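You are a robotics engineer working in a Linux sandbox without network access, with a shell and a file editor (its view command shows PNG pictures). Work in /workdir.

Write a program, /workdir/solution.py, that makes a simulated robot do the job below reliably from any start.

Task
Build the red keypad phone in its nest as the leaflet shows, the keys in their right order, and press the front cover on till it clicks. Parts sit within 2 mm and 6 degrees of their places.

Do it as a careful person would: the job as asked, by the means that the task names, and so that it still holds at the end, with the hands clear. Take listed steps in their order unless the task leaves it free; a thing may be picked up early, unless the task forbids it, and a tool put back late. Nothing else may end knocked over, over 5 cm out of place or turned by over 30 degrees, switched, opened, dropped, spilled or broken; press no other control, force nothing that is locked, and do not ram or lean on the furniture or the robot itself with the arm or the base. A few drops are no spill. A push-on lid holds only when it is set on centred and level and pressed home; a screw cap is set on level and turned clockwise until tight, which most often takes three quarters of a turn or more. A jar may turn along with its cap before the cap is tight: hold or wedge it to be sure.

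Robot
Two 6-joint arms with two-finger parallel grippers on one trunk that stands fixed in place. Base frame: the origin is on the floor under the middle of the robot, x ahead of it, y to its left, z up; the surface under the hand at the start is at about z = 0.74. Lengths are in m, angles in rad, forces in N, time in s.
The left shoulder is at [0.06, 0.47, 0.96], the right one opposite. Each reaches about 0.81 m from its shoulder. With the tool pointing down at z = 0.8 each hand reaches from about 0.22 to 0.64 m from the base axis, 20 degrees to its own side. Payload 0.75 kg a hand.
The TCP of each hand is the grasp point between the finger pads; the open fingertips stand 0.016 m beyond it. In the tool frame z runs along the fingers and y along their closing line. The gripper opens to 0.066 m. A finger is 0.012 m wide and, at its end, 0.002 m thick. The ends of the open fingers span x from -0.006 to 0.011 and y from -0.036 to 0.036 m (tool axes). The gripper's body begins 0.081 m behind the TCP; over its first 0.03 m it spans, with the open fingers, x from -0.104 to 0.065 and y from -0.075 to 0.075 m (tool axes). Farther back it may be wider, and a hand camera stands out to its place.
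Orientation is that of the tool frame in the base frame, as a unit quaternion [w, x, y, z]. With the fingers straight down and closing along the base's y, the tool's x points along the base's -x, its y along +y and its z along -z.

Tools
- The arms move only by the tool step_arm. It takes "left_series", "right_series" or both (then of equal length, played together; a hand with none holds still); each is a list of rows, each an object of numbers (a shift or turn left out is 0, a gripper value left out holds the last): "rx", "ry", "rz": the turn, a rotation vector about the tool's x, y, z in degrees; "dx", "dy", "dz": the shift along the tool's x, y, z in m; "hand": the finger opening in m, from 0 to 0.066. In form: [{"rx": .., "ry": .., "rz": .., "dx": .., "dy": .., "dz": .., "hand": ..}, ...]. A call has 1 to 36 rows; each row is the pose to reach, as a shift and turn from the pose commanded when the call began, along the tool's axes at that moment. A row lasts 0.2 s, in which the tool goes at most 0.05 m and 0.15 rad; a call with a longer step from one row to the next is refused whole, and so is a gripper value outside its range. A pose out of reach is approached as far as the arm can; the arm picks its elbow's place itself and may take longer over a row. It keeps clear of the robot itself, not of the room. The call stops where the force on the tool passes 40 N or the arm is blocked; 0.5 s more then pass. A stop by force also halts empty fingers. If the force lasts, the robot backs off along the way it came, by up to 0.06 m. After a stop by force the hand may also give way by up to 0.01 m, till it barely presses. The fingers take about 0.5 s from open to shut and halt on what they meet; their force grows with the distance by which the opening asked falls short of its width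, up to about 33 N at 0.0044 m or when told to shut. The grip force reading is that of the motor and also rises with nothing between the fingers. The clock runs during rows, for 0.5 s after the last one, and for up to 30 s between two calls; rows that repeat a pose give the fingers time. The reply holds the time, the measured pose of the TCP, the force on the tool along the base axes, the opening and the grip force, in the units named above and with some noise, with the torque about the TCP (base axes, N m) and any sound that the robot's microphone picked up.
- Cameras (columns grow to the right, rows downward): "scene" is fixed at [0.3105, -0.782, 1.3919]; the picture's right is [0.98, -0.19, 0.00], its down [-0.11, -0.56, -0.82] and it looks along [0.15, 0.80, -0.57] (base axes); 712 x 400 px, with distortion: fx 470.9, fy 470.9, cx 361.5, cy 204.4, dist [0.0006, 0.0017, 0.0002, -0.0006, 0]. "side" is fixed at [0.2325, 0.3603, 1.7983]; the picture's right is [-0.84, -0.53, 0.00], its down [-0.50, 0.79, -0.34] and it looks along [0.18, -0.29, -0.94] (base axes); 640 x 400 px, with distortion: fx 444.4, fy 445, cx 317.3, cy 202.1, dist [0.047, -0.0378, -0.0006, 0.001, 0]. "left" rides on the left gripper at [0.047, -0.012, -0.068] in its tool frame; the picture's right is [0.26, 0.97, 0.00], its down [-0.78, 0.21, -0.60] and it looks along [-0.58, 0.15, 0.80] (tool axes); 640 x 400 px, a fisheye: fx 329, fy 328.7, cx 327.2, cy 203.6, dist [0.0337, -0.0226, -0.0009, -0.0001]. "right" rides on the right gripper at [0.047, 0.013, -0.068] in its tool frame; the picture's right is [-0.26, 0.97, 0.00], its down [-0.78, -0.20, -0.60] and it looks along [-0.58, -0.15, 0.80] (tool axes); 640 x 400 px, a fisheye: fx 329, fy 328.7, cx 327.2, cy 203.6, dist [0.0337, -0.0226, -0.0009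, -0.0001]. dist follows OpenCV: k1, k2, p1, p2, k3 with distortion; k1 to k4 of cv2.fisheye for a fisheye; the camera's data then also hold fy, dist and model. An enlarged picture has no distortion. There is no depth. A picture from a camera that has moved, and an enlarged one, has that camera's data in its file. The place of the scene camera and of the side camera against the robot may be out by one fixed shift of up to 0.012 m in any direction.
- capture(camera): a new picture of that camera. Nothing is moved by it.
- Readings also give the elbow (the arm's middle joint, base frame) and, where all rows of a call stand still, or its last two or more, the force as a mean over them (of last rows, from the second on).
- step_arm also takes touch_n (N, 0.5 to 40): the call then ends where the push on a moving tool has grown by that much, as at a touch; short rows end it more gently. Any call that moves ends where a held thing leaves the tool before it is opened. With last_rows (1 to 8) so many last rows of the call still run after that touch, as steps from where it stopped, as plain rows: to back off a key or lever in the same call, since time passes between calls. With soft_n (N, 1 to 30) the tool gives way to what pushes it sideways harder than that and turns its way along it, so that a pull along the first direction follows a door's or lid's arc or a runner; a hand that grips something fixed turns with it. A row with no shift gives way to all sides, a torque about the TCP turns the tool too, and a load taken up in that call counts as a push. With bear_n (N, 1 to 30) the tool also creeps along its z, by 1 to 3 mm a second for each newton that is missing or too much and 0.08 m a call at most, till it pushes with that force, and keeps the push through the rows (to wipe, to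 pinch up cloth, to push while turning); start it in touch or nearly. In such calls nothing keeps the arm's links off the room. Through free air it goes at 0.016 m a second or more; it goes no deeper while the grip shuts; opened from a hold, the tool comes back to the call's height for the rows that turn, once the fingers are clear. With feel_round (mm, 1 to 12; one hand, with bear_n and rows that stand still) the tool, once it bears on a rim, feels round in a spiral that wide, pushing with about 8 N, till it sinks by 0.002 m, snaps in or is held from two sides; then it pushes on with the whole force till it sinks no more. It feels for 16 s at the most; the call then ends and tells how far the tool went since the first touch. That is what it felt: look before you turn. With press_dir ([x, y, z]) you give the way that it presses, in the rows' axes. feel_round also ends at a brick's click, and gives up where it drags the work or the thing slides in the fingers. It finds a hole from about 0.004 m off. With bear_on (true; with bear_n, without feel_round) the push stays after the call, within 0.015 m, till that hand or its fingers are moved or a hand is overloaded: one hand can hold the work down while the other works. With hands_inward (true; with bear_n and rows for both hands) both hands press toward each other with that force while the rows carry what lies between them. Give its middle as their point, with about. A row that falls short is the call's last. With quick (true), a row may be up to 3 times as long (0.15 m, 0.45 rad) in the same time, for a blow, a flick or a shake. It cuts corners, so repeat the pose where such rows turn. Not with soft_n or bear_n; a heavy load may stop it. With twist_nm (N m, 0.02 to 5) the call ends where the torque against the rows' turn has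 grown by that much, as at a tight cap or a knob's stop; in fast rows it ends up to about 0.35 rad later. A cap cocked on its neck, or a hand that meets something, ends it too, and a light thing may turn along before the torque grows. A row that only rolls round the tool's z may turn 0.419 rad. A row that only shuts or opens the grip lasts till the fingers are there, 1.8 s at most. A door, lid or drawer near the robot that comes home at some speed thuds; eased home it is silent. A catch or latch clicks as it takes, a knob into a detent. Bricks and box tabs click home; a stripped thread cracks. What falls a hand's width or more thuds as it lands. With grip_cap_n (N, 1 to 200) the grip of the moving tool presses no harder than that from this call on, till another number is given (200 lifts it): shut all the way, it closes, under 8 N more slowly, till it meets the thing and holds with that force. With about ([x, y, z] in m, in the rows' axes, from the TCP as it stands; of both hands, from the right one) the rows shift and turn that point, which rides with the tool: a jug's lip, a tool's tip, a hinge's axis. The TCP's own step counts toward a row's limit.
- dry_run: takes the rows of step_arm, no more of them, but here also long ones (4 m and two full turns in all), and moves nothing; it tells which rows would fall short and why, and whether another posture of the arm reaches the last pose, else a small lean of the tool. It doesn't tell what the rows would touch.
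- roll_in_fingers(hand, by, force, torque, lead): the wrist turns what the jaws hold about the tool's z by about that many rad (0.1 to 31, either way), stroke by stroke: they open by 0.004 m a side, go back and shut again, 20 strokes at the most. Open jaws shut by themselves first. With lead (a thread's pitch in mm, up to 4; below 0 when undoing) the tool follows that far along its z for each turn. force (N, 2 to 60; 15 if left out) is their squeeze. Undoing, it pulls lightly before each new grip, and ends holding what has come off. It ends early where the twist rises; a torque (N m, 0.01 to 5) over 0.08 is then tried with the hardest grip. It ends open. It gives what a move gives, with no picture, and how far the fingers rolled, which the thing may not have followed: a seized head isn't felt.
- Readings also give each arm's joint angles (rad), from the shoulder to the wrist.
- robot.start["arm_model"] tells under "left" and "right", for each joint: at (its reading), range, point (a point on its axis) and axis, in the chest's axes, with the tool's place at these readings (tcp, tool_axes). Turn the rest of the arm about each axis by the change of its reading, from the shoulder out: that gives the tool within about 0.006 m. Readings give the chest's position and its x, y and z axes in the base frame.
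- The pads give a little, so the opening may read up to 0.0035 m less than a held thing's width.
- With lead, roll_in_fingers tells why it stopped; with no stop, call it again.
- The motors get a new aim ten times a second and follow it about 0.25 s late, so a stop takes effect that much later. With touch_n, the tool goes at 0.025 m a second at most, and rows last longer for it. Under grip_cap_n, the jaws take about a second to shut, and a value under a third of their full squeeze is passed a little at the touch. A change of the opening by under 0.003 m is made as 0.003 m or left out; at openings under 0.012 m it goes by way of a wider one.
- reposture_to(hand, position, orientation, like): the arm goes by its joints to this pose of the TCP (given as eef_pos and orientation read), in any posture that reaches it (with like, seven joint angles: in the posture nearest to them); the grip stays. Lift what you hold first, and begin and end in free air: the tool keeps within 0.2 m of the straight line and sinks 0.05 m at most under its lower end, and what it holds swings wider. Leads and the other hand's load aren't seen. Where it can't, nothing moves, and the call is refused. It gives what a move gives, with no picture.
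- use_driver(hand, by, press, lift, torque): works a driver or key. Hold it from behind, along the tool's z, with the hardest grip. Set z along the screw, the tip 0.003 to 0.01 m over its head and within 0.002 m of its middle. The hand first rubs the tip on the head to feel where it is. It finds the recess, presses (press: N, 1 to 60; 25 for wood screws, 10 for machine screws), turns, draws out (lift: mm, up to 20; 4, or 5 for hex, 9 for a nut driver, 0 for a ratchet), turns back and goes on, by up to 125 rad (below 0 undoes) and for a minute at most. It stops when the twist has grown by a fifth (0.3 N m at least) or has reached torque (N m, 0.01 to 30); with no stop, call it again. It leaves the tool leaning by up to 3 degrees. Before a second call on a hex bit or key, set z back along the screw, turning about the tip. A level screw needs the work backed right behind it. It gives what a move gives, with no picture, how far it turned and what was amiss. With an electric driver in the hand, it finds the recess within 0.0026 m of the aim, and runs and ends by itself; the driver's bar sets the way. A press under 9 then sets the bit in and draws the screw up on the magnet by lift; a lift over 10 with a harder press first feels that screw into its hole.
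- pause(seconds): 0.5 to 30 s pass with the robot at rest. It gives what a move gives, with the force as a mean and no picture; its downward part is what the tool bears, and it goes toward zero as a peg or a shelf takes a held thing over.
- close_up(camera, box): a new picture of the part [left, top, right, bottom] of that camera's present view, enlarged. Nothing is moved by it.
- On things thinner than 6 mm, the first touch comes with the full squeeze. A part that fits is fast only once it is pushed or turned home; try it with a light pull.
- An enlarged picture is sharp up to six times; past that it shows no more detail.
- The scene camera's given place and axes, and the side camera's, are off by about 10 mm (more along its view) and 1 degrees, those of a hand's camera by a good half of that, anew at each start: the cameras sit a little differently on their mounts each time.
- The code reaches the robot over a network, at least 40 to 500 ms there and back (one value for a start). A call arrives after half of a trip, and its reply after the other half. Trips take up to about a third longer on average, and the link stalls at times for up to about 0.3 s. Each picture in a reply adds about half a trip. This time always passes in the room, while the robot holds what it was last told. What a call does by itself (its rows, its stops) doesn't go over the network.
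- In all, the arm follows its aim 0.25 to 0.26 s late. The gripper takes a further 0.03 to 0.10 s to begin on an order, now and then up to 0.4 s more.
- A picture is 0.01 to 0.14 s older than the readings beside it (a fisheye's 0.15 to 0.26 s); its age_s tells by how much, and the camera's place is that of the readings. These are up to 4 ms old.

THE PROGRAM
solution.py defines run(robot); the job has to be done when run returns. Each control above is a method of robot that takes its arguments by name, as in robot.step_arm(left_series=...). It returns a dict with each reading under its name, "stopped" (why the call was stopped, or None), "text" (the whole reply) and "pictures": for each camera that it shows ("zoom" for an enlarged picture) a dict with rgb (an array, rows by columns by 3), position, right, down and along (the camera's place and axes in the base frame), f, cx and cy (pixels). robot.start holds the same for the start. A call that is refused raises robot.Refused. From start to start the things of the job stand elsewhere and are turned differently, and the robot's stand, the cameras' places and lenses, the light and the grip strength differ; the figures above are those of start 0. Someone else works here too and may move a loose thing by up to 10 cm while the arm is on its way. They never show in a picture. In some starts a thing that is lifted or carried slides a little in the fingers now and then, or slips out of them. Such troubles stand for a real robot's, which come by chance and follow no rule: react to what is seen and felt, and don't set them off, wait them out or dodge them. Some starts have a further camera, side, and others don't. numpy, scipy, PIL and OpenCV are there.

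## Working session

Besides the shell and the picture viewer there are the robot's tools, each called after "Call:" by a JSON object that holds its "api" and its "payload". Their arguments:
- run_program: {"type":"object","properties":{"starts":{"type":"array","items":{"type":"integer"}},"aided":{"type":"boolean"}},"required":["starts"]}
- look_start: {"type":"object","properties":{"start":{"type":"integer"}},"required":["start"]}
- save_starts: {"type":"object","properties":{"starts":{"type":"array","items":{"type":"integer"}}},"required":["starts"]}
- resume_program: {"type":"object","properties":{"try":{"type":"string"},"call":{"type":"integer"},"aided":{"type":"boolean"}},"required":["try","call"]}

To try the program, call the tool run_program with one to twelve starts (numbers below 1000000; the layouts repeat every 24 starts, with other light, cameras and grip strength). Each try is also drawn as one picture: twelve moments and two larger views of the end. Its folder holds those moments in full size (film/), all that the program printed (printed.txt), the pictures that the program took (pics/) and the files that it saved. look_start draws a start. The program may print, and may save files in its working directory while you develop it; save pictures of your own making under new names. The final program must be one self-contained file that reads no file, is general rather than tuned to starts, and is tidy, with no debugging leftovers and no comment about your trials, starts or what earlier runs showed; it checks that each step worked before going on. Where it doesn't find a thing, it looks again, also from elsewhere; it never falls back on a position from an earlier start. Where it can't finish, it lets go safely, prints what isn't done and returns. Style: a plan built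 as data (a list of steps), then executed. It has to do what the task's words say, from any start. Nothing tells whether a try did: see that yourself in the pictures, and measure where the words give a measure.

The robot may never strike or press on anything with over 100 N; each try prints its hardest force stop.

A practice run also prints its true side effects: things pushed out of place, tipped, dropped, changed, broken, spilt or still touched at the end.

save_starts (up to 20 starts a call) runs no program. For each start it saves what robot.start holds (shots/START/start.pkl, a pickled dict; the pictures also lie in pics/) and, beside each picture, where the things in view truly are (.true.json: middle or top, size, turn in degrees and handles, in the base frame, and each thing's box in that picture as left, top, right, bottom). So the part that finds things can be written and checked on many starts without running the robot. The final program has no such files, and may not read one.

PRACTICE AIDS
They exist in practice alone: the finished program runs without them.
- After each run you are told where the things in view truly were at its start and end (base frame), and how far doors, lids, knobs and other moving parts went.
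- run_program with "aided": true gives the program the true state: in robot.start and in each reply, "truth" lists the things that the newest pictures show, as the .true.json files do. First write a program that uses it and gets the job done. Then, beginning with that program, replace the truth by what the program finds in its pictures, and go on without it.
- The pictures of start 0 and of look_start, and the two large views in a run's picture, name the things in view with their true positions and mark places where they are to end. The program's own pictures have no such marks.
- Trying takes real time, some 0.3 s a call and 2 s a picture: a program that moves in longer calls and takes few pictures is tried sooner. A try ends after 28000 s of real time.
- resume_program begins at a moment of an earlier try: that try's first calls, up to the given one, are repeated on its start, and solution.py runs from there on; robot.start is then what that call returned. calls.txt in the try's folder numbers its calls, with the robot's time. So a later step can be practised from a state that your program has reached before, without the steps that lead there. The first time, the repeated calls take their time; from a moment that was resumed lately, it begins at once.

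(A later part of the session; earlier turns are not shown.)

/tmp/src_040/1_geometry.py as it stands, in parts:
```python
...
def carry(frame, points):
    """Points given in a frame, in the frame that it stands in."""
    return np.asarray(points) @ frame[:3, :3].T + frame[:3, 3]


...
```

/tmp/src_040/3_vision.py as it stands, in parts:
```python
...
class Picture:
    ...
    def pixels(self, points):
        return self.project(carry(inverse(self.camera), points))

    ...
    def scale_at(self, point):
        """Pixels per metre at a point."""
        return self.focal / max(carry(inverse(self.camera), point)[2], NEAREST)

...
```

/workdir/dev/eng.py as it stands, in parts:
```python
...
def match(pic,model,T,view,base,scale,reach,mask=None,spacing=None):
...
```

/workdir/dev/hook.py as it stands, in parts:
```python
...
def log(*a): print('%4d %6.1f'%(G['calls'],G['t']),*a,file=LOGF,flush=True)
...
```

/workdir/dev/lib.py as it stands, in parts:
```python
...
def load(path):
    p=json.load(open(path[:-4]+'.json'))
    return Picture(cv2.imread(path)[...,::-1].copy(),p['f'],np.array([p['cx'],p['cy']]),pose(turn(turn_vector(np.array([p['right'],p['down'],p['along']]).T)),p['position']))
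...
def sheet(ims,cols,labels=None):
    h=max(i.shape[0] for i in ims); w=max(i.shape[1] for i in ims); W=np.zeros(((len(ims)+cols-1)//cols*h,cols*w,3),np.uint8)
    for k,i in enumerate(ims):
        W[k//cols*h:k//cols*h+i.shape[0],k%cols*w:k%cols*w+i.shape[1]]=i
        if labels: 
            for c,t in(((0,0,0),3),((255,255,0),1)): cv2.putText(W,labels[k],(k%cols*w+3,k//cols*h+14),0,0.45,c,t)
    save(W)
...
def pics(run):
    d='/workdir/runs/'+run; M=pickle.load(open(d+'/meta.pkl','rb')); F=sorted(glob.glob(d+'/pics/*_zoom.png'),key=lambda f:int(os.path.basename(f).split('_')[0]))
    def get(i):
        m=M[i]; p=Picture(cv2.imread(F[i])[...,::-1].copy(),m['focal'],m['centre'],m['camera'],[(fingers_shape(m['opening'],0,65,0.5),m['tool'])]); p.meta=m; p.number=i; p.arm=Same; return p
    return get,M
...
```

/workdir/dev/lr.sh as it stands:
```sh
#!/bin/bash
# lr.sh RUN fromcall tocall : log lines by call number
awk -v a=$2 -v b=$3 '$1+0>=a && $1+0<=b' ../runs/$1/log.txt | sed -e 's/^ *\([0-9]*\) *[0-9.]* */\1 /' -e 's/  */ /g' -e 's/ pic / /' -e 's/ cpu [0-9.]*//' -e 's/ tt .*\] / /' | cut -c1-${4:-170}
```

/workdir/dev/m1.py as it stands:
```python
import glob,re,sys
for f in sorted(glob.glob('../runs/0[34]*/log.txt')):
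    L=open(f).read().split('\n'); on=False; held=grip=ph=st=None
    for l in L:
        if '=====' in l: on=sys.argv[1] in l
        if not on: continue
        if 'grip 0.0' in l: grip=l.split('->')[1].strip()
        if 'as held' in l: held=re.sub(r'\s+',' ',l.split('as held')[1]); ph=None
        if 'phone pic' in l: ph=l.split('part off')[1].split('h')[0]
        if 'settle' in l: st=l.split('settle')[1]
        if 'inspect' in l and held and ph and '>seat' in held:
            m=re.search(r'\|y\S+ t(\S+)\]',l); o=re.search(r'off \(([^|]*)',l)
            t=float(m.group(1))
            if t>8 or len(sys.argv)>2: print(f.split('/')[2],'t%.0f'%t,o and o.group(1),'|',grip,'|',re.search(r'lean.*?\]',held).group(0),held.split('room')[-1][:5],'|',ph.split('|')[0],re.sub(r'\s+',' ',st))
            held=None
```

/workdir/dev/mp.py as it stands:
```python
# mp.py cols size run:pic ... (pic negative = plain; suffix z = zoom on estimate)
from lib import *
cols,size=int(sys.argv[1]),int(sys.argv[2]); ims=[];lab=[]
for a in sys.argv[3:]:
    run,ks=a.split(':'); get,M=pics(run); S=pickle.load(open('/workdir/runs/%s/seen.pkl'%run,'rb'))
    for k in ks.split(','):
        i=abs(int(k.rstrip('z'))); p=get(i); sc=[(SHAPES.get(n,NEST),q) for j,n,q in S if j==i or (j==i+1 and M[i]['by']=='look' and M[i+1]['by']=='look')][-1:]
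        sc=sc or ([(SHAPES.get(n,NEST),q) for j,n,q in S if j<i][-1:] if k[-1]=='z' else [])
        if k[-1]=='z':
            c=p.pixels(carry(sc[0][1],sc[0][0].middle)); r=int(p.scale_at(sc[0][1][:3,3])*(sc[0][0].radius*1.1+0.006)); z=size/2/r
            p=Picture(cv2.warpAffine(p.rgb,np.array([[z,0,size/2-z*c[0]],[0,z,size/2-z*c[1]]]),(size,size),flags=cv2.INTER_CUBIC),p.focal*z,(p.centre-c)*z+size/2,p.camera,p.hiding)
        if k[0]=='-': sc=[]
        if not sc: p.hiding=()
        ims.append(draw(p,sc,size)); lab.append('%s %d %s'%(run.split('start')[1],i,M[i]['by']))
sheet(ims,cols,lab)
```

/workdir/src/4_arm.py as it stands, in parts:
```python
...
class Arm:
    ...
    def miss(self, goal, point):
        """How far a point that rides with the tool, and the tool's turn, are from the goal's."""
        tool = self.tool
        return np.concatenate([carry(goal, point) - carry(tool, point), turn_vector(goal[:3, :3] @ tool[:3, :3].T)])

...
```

```bash
cd /workdir/dev; grep -A34 '===== 13 front' ../runs/040_start45/log.txt | cut -c1-200; ./lr.sh 040_start45 838 900 200 | awk '{print $1,$2,$4,$5,$(NF-6),$(NF-5),$(NF-4),$(NF-2),$(NF-1),$NF}' | head -70
```

```text
 823 1306.7 ===== 13 front cover (resume at call 823)
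 831 1326.2  inspect front cover True pic 158 [730.7 -258.3 740.7|y16.5 t0.5] 0.58  cpu 3.4 None
 831 1326.2  plan r~>top c15.3 w10 o24 lean33 tip[ -9.  -57.    4.8] tool tilt 34 [340.0 20.0 740.6|y120.0 t0.0] cpu 6.0
 831 1326.2  > pick
 835 1347.2   see pic 159 [730.4 -258.4 741.2|y16.5 t0.6] 0.50 d (-0.31 -0.01 0.57|0.0 -0.1 0.0) 
 837 1349.9   settle n 1 miss [ 0.2 -0.6 -0.3 -0.3 -0.   0.1]
 838 1351.4   land short 0.6 miss [ 0.  -0.9 -0.6 -0.3 -0.4  0.1] q [64.7 47.2]
 839 1353.4   grip 0.0 -> 10.5 F 12.4
 842 1356.2   see pic 160 [734.9 -256.2 769.3|y8.1 t1.2] 0.78 d (5.77 -0.90 0.80|1.5 -0.4 -8.2) 
 842 1356.2  as held r>top c8.7 w11 o66 lean33 tip[ -6.8 -57.6   5. ] tool tilt 34 [340.0 20.0 740.6|y120.0 t0.0] room 0.1
 842 1356.2  > put_on_table
 846 1374.0   settle n 0 miss [-0.4  0.8  0.5 -0.2  0.3 -0.4]
 847 1375.4   land short 0.2 miss [-0.8  0.9 -0.2  0.2  0.  -0.4] q [56.6 64. ]
 849 1377.8   grip 15.8 -> 15.6 F 0.1
 860 1404.1  inspect front cover True pic 162 [341.3 19.7 740.9|y121.1 t0.3] 0.56  cpu 1.9 None
 860 1404.1  plan l>seat c2.5 w56 o66 lean30 tip[ -0.  -13.5   4.5] tool tilt 30 [532.3 28.2 756.9|y-90.1 t0.1] cpu 0.4
 860 1404.1  > pick
 863 1410.2   see pic 163 [341.3 20.3 740.8|y121.1 t0.3] 0.73 d (0.54 -0.29 -0.03|-0.1 -0.0 -0.0) 
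 865 1412.8   settle n 1 miss [-0.6 -0.2  0.3 -0.2  0.1 -0. ]
 868 1415.7   settle n 2 miss [-0.3  0.1 -0.4  0.1  0.1 -0.1]
 869 1417.9   grip 0.0 -> 55.1 F 13.2
 872 1420.7   see pic 164 [341.2 21.2 768.0|y121.2 t0.1] 0.79 d (-0.04 0.24 0.08|0.3 0.1 0.0) 
 872 1420.7  as held l>seat c1.0 w56 o66 lean30 tip[  0.  -13.5   4.8] tool tilt 30 [532.3 28.2 756.9|y-90.1 t0.1] room 5.7
 872 1420.7  > put_in_seat
 877 1436.1   phone pic 165 (-0.09 -0.75 0.42|0.5 0.0 -0.1) 0.69 0.00 part off (0.33 1.16 10.01|-0.5 -0.2 0.3) h0.71  
 879 1438.8   settle n 1 miss [-0.2 -0.1 -0.9 -0.2 -0.1  0.1]
 881 1440.0   phone pic 166 (-0.82 -0.92 0.24|0.1 -1.1 -0.1) 0.64 0.00 part off (1.30 0.39 3.90|0.7 1.4 -0.2) h0.78 MOVED(0.09 0.28 -0.09|0.4 0.2 -0.2) 
 887 1445.9   settle n 6 miss [ 0.1  0.5 -0.5  0.4 -0.1 -0. ]
 889 1447.0   phone pic 167 (-0.18 -0.17 0.31|0.1 -0.3 -0.1) 0.74 0.00 part off (-0.40 -0.41 3.50|0.0 -1.1 0.0) h0.80  
 894 1452.1   settle n 5 miss [-0.3 -0.1 -1.   0.   0.1 -0. ]
 896 1453.2   phone pic 168 (-0.18 -0.50 0.23|0.1 -0.3 -0.1) 0.73 0.00 part off (-0.09 0.54 3.81|0.1 -0.0 0.0) h0.75  
 897 1454.8   settle n 1 miss [-0.3 -0.1 -0.5  0.1  0.1  0.1]
 898 1456.1   grip 60.4 -> 60.2 F 0.0
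 906 1469.6  inspect front cover True pic 170 [533.0 28.7 756.1|y-90.0 t0.3] 0.59 off (-0.50 0.69 -0.89|0.1 0.4 0.1) ps 0.75 0.00 cpu 1.8 None
 906 1469.6  SEATED front cover
838 land 0.6 miss -0.6 -0.3 -0.4 q [64.7 47.2]
839 grip -> 10.5 839 grip 0.0 10.5 F 12.4
842 see [734.9 -256.2 0.78 d (5.77 0.80|1.5 -0.4 -8.2)
842 as r>top c8.7 34 [340.0 20.0 t0.0] room 0.1awk: cmd. line:1: (FILENAME=- FNR=5) fatal: attempt to access field -3
```

```bash
cd /workdir/dev; export OMP_NUM_THREADS=1 OPENBLAS_NUM_THREADS=1; python mp.py 2 760 040_start45:-165,-166,-167,-168
```

```text
(no output)
```

View /workdir/dev/v.png

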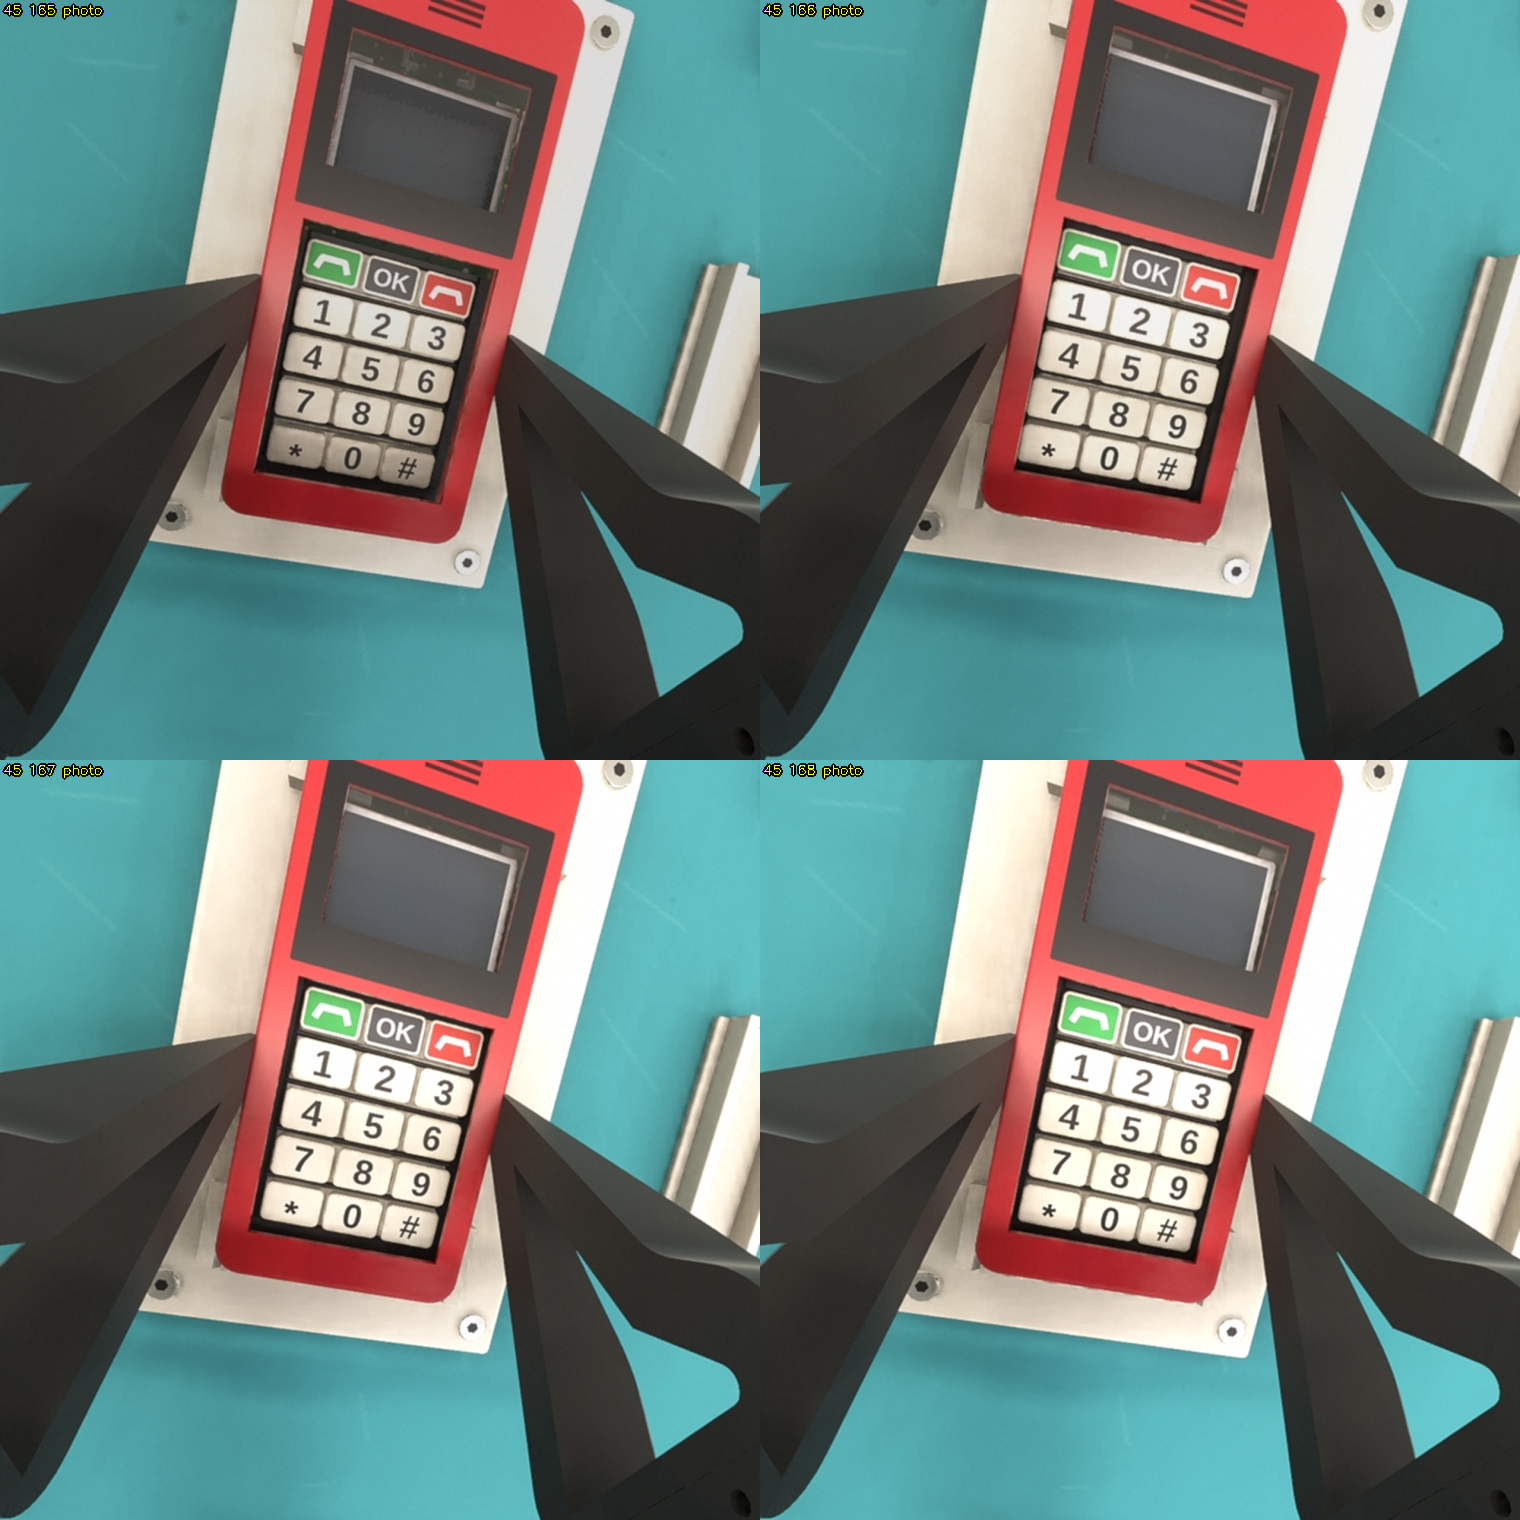

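```bash
cd /workdir/dev; export OMP_NUM_THREADS=1 OPENBLAS_NUM_THREADS=1; cat lib.py | head -60; cat > z1.py <<'E'
from lib import *
get,M=pics('040_start45'); S=pickle.load(open('/workdir/runs/040_start45/seen.pkl','rb'))
cov=[q for j,n,q in S if n=='front cover' and j==170][0]
ims=[];lab=[];size=500
for i in (165,166,168,169,170,171):
    p=get(i); pt=carry(cov,np.array([0,0.030,0.005]))
    c=p.pixels(pt); r=int(p.scale_at(pt)*0.03); z=size/2/r
    ims.append(cv2.warpAffine(p.rgb,np.array([[z,0,size/2-z*c[0]],[0,z,size/2-z*c[1]]]),(size,size),flags=cv2.INTER_CUBIC)); lab.append(str(i))
sheet(ims,3,lab)
E
python z1.py
```

```text
import glob,sys,json,pickle,time,os
for f in sorted(glob.glob('/workdir/src/*.py')): exec(compile(open(f).read(),f,'exec'))
np.set_printoptions(linewidth=200,suppress=True,precision=2)
def load(path):
    p=json.load(open(path[:-4]+'.json'))
    return Picture(cv2.imread(path)[...,::-1].copy(),p['f'],np.array([p['cx'],p['cy']]),pose(turn(turn_vector(np.array([p['right'],p['down'],p['along']]).T)),p['position']))
def draw(pic,scene,size=None):
    ids,lut,_=render(pic,scene); im=cv2.resize(np.uint8(pic.rgb),None,fx=2,fy=2,interpolation=cv2.INTER_CUBIC)
    e=(ids!=np.roll(ids,1,0))|(ids!=np.roll(ids,1,1))
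    if size and size<600: e=e|np.roll(e,1,0)|np.roll(e,1,1)
    im[e]=(255,0,255)
    return im if size is None else cv2.resize(im,(size,size*im.shape[0]//im.shape[1]),interpolation=cv2.INTER_AREA)
def save(im,path='/workdir/dev/v.png'): cv2.imwrite(path,np.ascontiguousarray(np.uint8(im)[...,::-1]))
def sheet(ims,cols,labels=None):
    h=max(i.shape[0] for i in ims); w=max(i.shape[1] for i in ims); W=np.zeros(((len(ims)+cols-1)//cols*h,cols*w,3),np.uint8)
    for k,i in enumerate(ims):
        W[k//cols*h:k//cols*h+i.shape[0],k%cols*w:k%cols*w+i.shape[1]]=i
        if labels: 
            for c,t in(((0,0,0),3),((255,255,0),1)): cv2.putText(W,labels[k],(k%cols*w+3,k//cols*h+14),0,0.45,c,t)
    save(W)
TRUE={'red back shell':'back shell','white battery':'battery','ringer speaker':'speaker','vibration motor':'motor','motor':'motor','earpiece':'earpiece','keypad board':'board','key frame':'key frame','small display':'display','red front cover':'front cover','call key row':'call row','key row one to three':'row 123','key row four to six':'row 456','key row seven to nine':'row 789','star key row':'row *0#'}
class Same:
    posed=staticmethod(lambda p:p)
def pics(run):
    d='/workdir/runs/'+run; M=pickle.load(open(d+'/meta.pkl','rb')); F=sorted(glob.glob(d+'/pics/*_zoom.png'),key=lambda f:int(os.path.basename(f).split('_')[0]))
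    def get(i):
        m=M[i]; p=Picture(cv2.imread(F[i])[...,::-1].copy(),m['focal'],m['centre'],m['camera'],[(fingers_shape(m['opening'],0,65,0.5),m['tool'])]); p.meta=m; p.number=i; p.arm=Same; return p
    return get,M
class FakeRobot:
    def __init__(s): s.start=pickle.load(open('/workdir/shots/0/start.pkl','rb'))
def state(path):
    src=open('/workdir/dev/hook.py').read(); g=dict(globals()); g['G']={}
    exec(src[src.index('def load_state'):src.index('def carry_out')],g); return g['load_state'](FakeRobot(),'/workdir/runs/'+path)
def P(p): return '[%.1f %.1f %.1f|y%.1f t%.1f]'%(*(p[:3,3]*1e3),yaw_of(p)/DEG,tilt_of(p)/DEG)
def zoom(p,sh,pl,size=400,m=0.002):
    c=p.pixels(carry(pl,sh.middle)); r=int(p.scale_at(pl[:3,3])*(sh.radius*1.0+m)); z=size/2/r
    return Picture(cv2.warpAffine(p.rgb,np.array([[z,0,size/2-z*c[0]],[0,z,size/2-z*c[1]]]),(size,size),flags=cv2.INTER_CUBIC),p.focal*z,(p.centre-c)*z+size/2,p.camera,())
def show(p,sh,pl,size=400,m=0.004,plain=False): return cv2.resize(draw(zoom(p,sh,pl,size,m),[] if plain else [(sh,pl)]),(size,size),interpolation=cv2.INTER_AREA)
def survey_pics(run,w):
    get,M=pics(run); last=int([l for l in open('/workdir/runs/%s/log.txt'%run) if 'survey pic' in l][0].split('pic')[1].split()[0])
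    first=max(i for i,m in enumerate(M) if m['by']=='calibrate')+8
    return [get(i) for i in range(first,last+1)]
```

View /workdir/dev/v.png

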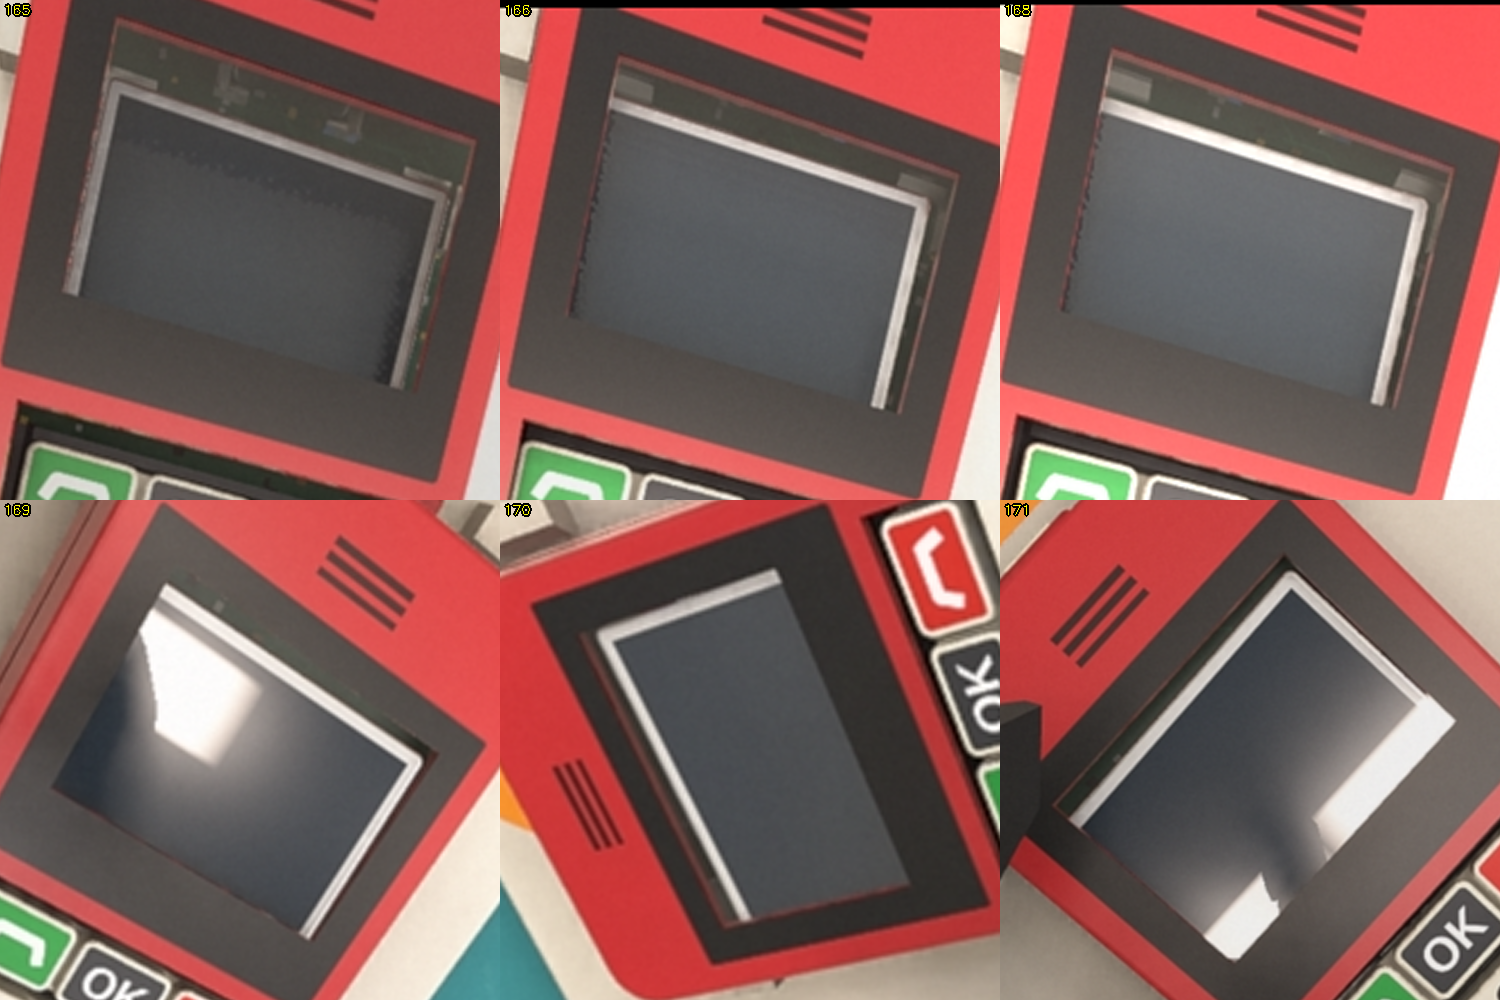

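```bash
cd /workdir/dev; awk '$1>=873 && $1<=898' ../runs/040_start45/calls.log | sed -e 's/aim \[[^]]*\]//' | cut -c1-170; for r in ../runs/040_start* ../runs/037_start*; do echo -n "$(basename $r): "; awk '/===== 13/{on=1} on&&/phone pic/{print}' $r/log.txt | head -2 | sed -e 's/.*part off//' | tr '\n' ' ' | cut -c1-200; echo; done
```

```text
 874 1433.5 l go       n54  r-a [-0.18, 0.08, 1.4, 0.05, 0.2, -0.26] tip [518.2, 29.2, 792.8] F [-9.1, 10.3, 2.3]
 875 1435.0 l follow   n4  r-a [-0.07, 0.33, 0.85, -0.1, 0.45, -0.1] tip [518.9, 28.3, 772.0] F [-8.8, 10.3, 3.3]
 878 1438.0 l follow   n2  r-a [0.21, 0.43, 0.22, -0.3, 0.14, 0.1] tip [517.1, 29.5, 764.4] F [2.4, -2.4, 1.8]
 879 1438.8 l settle   n1  r-a [0.07, 0.49, 0.53, -0.21, 0.27, 0.26] tip [518.3, 28.4, 765.9] F [-10.0, 10.8, 1.9]
 882 1441.6 l settle   n1  r-a [-0.07, 2.99, 0.07, 0.17, -0.16, 0.25] tip [518.1, 29.3, 764.0] F [11.1, -13.2, -5.2]
 883 1442.5 l settle   n1  r-a [-0.05, 2.75, 0.53, 0.3, -0.63, 0.06] tip [518.1, 29.3, 764.4] F [10.6, -13.4, -5.5]
 884 1443.3 l settle   n1  r-a [0.09, 1.18, 1.09, 0.3, -0.49, -0.07] tip [518.2, 29.1, 766.0] F [-6.8, 8.2, -0.3]
 885 1444.2 l settle   n1  r-a [0.06, 1.25, 0.88, 0.27, -0.33, -0.13] tip [518.3, 28.7, 766.3] F [-6.1, 7.5, -0.3]
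 886 1445.0 l settle   n1  r-a [0.03, 1.28, 0.27, -0.19, -0.34, 0.04] tip [517.8, 28.5, 766.1] F [4.4, -5.6, -0.4]
 887 1445.9 l settle   n1  r-a [0.01, 1.31, 0.29, -0.1, -0.29, -0.03] tip [517.6, 28.8, 765.6] F [3.6, -5.0, -1.2]
 890 1448.7 l settle   n1  r-a [-0.02, 1.35, 0.29, 0.15, -0.26, -0.2] tip [517.9, 29.0, 765.6] F [0.3, -1.2, -0.5]
 891 1449.5 l settle   n1  r-a [0.18, 0.29, 1.0, -0.21, -0.33, -0.09] tip [518.3, 28.2, 766.0] F [-9.1, 11.8, 2.4]
 892 1450.4 l settle   n1  r-a [0.18, 0.34, 0.89, -0.23, -0.28, -0.07] tip [518.4, 28.0, 766.0] F [-8.0, 11.5, 2.4]
 893 1451.2 l settle   n1  r-a [0.05, 1.24, 0.2, -0.12, 0.1, 0.03] tip [518.9, 28.5, 766.3] F [3.9, -4.7, 0.4]
 894 1452.1 l settle   n1  r-a [0.04, 1.23, 0.27, -0.1, 0.05, -0.01] tip [518.8, 28.6, 766.1] F [3.1, -5.0, 0.1]
 897 1454.8 l settle   n1  r-a [0.06, 1.12, 0.59, -0.1, -0.27, 0.02] tip [518.5, 28.7, 765.6] F [2.7, -2.6, -0.3]
 898 1456.1 l grip     n2  r-a [0.05, 1.27, 0.19, -0.21, 0.21, 0.21] tip [518.6, 28.9, 765.9] F [-5.6, 7.5, 1.1]
040_start185:  (1.20 0.26 7.98|-0.3 1.3 0.1) h0.66    (0.18 -0.09 3.19|-0.1 -0.7 -0.8) h0.63   

040_start36: 
040_start37:  (-0.00 0.21 7.75|0.4 1.1 -1.0) h0.66    (0.33 1.10 3.97|-0.0 -0.2 -0.0) h0.60   

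040_start38:  (2.44 0.36 12.88|1.3 -0.5 0.4) h0.67    (-0.22 -0.17 1.69|-0.1 0.0 0.2) h0.75   

040_start39:  (1.66 0.60 6.90|-0.9 0.9 -0.2) h0.65    (-0.69 -0.42 2.69|1.1 -0.1 0.8) h0.78   

040_start40: 
040_start42:  (2.71 1.44 12.43|0.2 -0.5 -0.1) h0.67    (-1.03 -0.16 3.61|0.0 0.3 -0.2) h0.76   

040_start43:  (-0.51 -0.16 7.48|0.6 0.1 -0.2) h0.65    (1.14 0.44 2.95|-0.0 -0.1 -0.1) h0.55   

040_start44:  (-1.59 0.30 10.25|-0.7 0.2 0.1) h0.55    (-0.54 0.35 4.18|-0.1 0.2 -0.5) h0.55   

040_start45:  (0.33 1.16 10.01|-0.5 -0.2 0.3) h0.71    (1.30 0.39 3.90|0.7 1.4 -0.2) h0.78 MOVED(0.09 0.28 -0.09|0.4 0.2 -0.2)  

040_start46: 
040_start47:  (1.24 -0.78 7.05|-0.8 0.5 0.5) h0.53    (0.50 -0.36 1.52|-0.1 -0.5 -0.1) h0.61   

037_start24:  (0.51 -0.57 7.93|-0.0 0.7 0.0) h0.77  T[534 77 764|y-90 t0]  (-0.13 -0.49 3.35|-0.2 0.1 0.0) h0.79  T[534 78 759|y-90 t1] 

037_start25:  (-1.38 -0.29 8.25|-0.7 0.4 0.3) h0.51  T[535 29 763|y-90 t1]  (0.52 -0.55 2.82|-0.6 0.2 -0.2) h0.66  T[534 27 759|y-90 t0] 

037_start26:  (-1.10 0.35 7.32|-0.4 -1.4 -0.2) h0.71  T[535 28 764|y-90 t0]  (0.77 0.16 1.05|-1.2 0.7 0.5) h0.72  T[535 25 759|y-90 t1] 

037_start27:  (-0.76 -0.51 6.28|-0.6 -0.3 -0.3) h0.72  T[534 28 763|y-90 t0]  (0.24 0.39 2.96|-0.2 -0.1 -0.2) h0.76  T[535 27 760|y-90 t0] 

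037_start28:  (0.71 -1.25 4.55|-0.1 1.8 -0.0) h0.70  T[533 78 761|y-90 t1]  (0.07 -0.15 2.47|0.0 -0.2 0.1) h0.70  T[534 78 759|y-90 t1] 

037_start29:  (0.53 -0.75 7.34|0.1 0.8 -0.3) h0.67  T[534 127 764|y-90 t0]  (-0.25 -0.29 0.39|-0.4 -0.1 0.0) h0.72  T[534 128 757|y-90 t1] 

037_start30:  (-1.42 1.08 8.58|-0.9 0.3 0.1) h0.60  T[535 29 764|y-90 t1]  (-0.59 -0.88 3.27|-0.0 -0.1 -0.1) h0.49  T[534 28 760|y-90 t0] 

037_start31:  (-0.41 -0.67 6.09|-2.1 0.9 -0.0) h0.69 MOVED(-0.12 -0.29 -2.16|-2.2 1.1 0.1) T[535 28 759|y-90 t3]  (0.09 -0.26 0.24|-1.7 -0.1 0.2) h0.79  T[534 27 757|y-90 t1] 

037_start32:  (-1.00 -1.69 3.73|0.3 0.3 0.2) h0.80  T[534 29 760|y-90 t0]  (0.82 1.09 3.68|-0.4 -0.0 0.0) h0.63  T[537 27 760|y-90 t1] 

037_start33: 
037_start34:  (-0.03 1.05 9.18|-0.2 -1.0 -0.0) h0.64  T[535 27 765|y-90 t0]  (0.77 -0.06 3.89|0.3 -0.5 0.2) h0.69  T[534 26 760|y-90 t0] 

037_start35:  (-0.50 -0.44 10.10|0.7 -0.7 0.3) h0.72  T[535 77 767|y-90 t0]  (0.78 1.34 4.44|0.1 0.1 -0.1) h0.75  T[537 76 760|y-90 t1] 
```

```bash
cd /workdir/dev; cat > o1.py <<'E'
import glob,re,sys,numpy as np,collections
R=collections.defaultdict(list)
for d in sorted(glob.glob('../runs/0%s_*'%sys.argv[1])):
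    C={}
    for l in open(d+'/calls.log'):
        m=re.match(r'\s*(\d+)\s+\S+ (\w) (\w+).*tip \[(.*?)\]',l)
        if m: C[int(m.group(1))]=(m.group(3),np.array(eval(m.group(4))))
    L=open(d+'/log.txt').read().split('\n'); part=None
    for i,l in enumerate(L):
        if '=====' in l: part=l.split('===== ')[1].split(' (')[0]
        if '> put_in_seat' in l and 'phone pic' in L[i+1] and 'settle' in L[i+2]:
            a,b=int(L[i+1].split()[0]),int(L[i+2].split()[0]); miss=np.array(L[i+2].split('[')[1].strip(']').split(),float)
            ks=[k for k in range(a+1,b+1) if k in C]
            goal=C[ks[-1]][1]+miss[:3]; e=np.array([C[k][1]-goal for k in ks])
            low=e[np.argmin(e[:,2])]
            R[part].append((e[0,2],np.hypot(*e[0,:2]),low[2],np.hypot(*low[:2])))
A=np.vstack(list(R.values())); print(len(A))
print('after slide z',np.percentile(A[:,0],[1,5,25,50,75,95]).round(1),'lat',np.percentile(A[:,1],[50,90,99]).round(1))
print('lowest z',np.percentile(A[:,2],[1,5,25,50,75,95]).round(1),'lat',np.percentile(A[:,3],[50,90,99]).round(1))
E
python o1.py 40; python o1.py 37; python m1.py speaker | head; python m1.py earpiece | head
```

```text
143
after slide z [-2.  -1.3  0.6  1.5  2.2  3.5] lat [0.9 1.7 2.3]
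lowest z [-2.7 -2.4 -0.9  0.1  0.8  1.4] lat [0.7 1.5 2.3]
169
after slide z [-1.8 -1.2  0.7  1.6  2.5  3.8] lat [0.9 1.8 2.6]
lowest z [-2.3 -1.8 -1.   0.   0.8  1.4] lat [0.7 1.4 2.3]
034_start11 t88 -0.65 1.35 3.14 | 13.3 F 14.5 | lean20 tip[-0. -0.2 2. ]  2.0 |  (0.37 -0.22 3.60  n 11 miss [ 0.2 -0.1 0.1 -0.1 -0.1 0. ]
```

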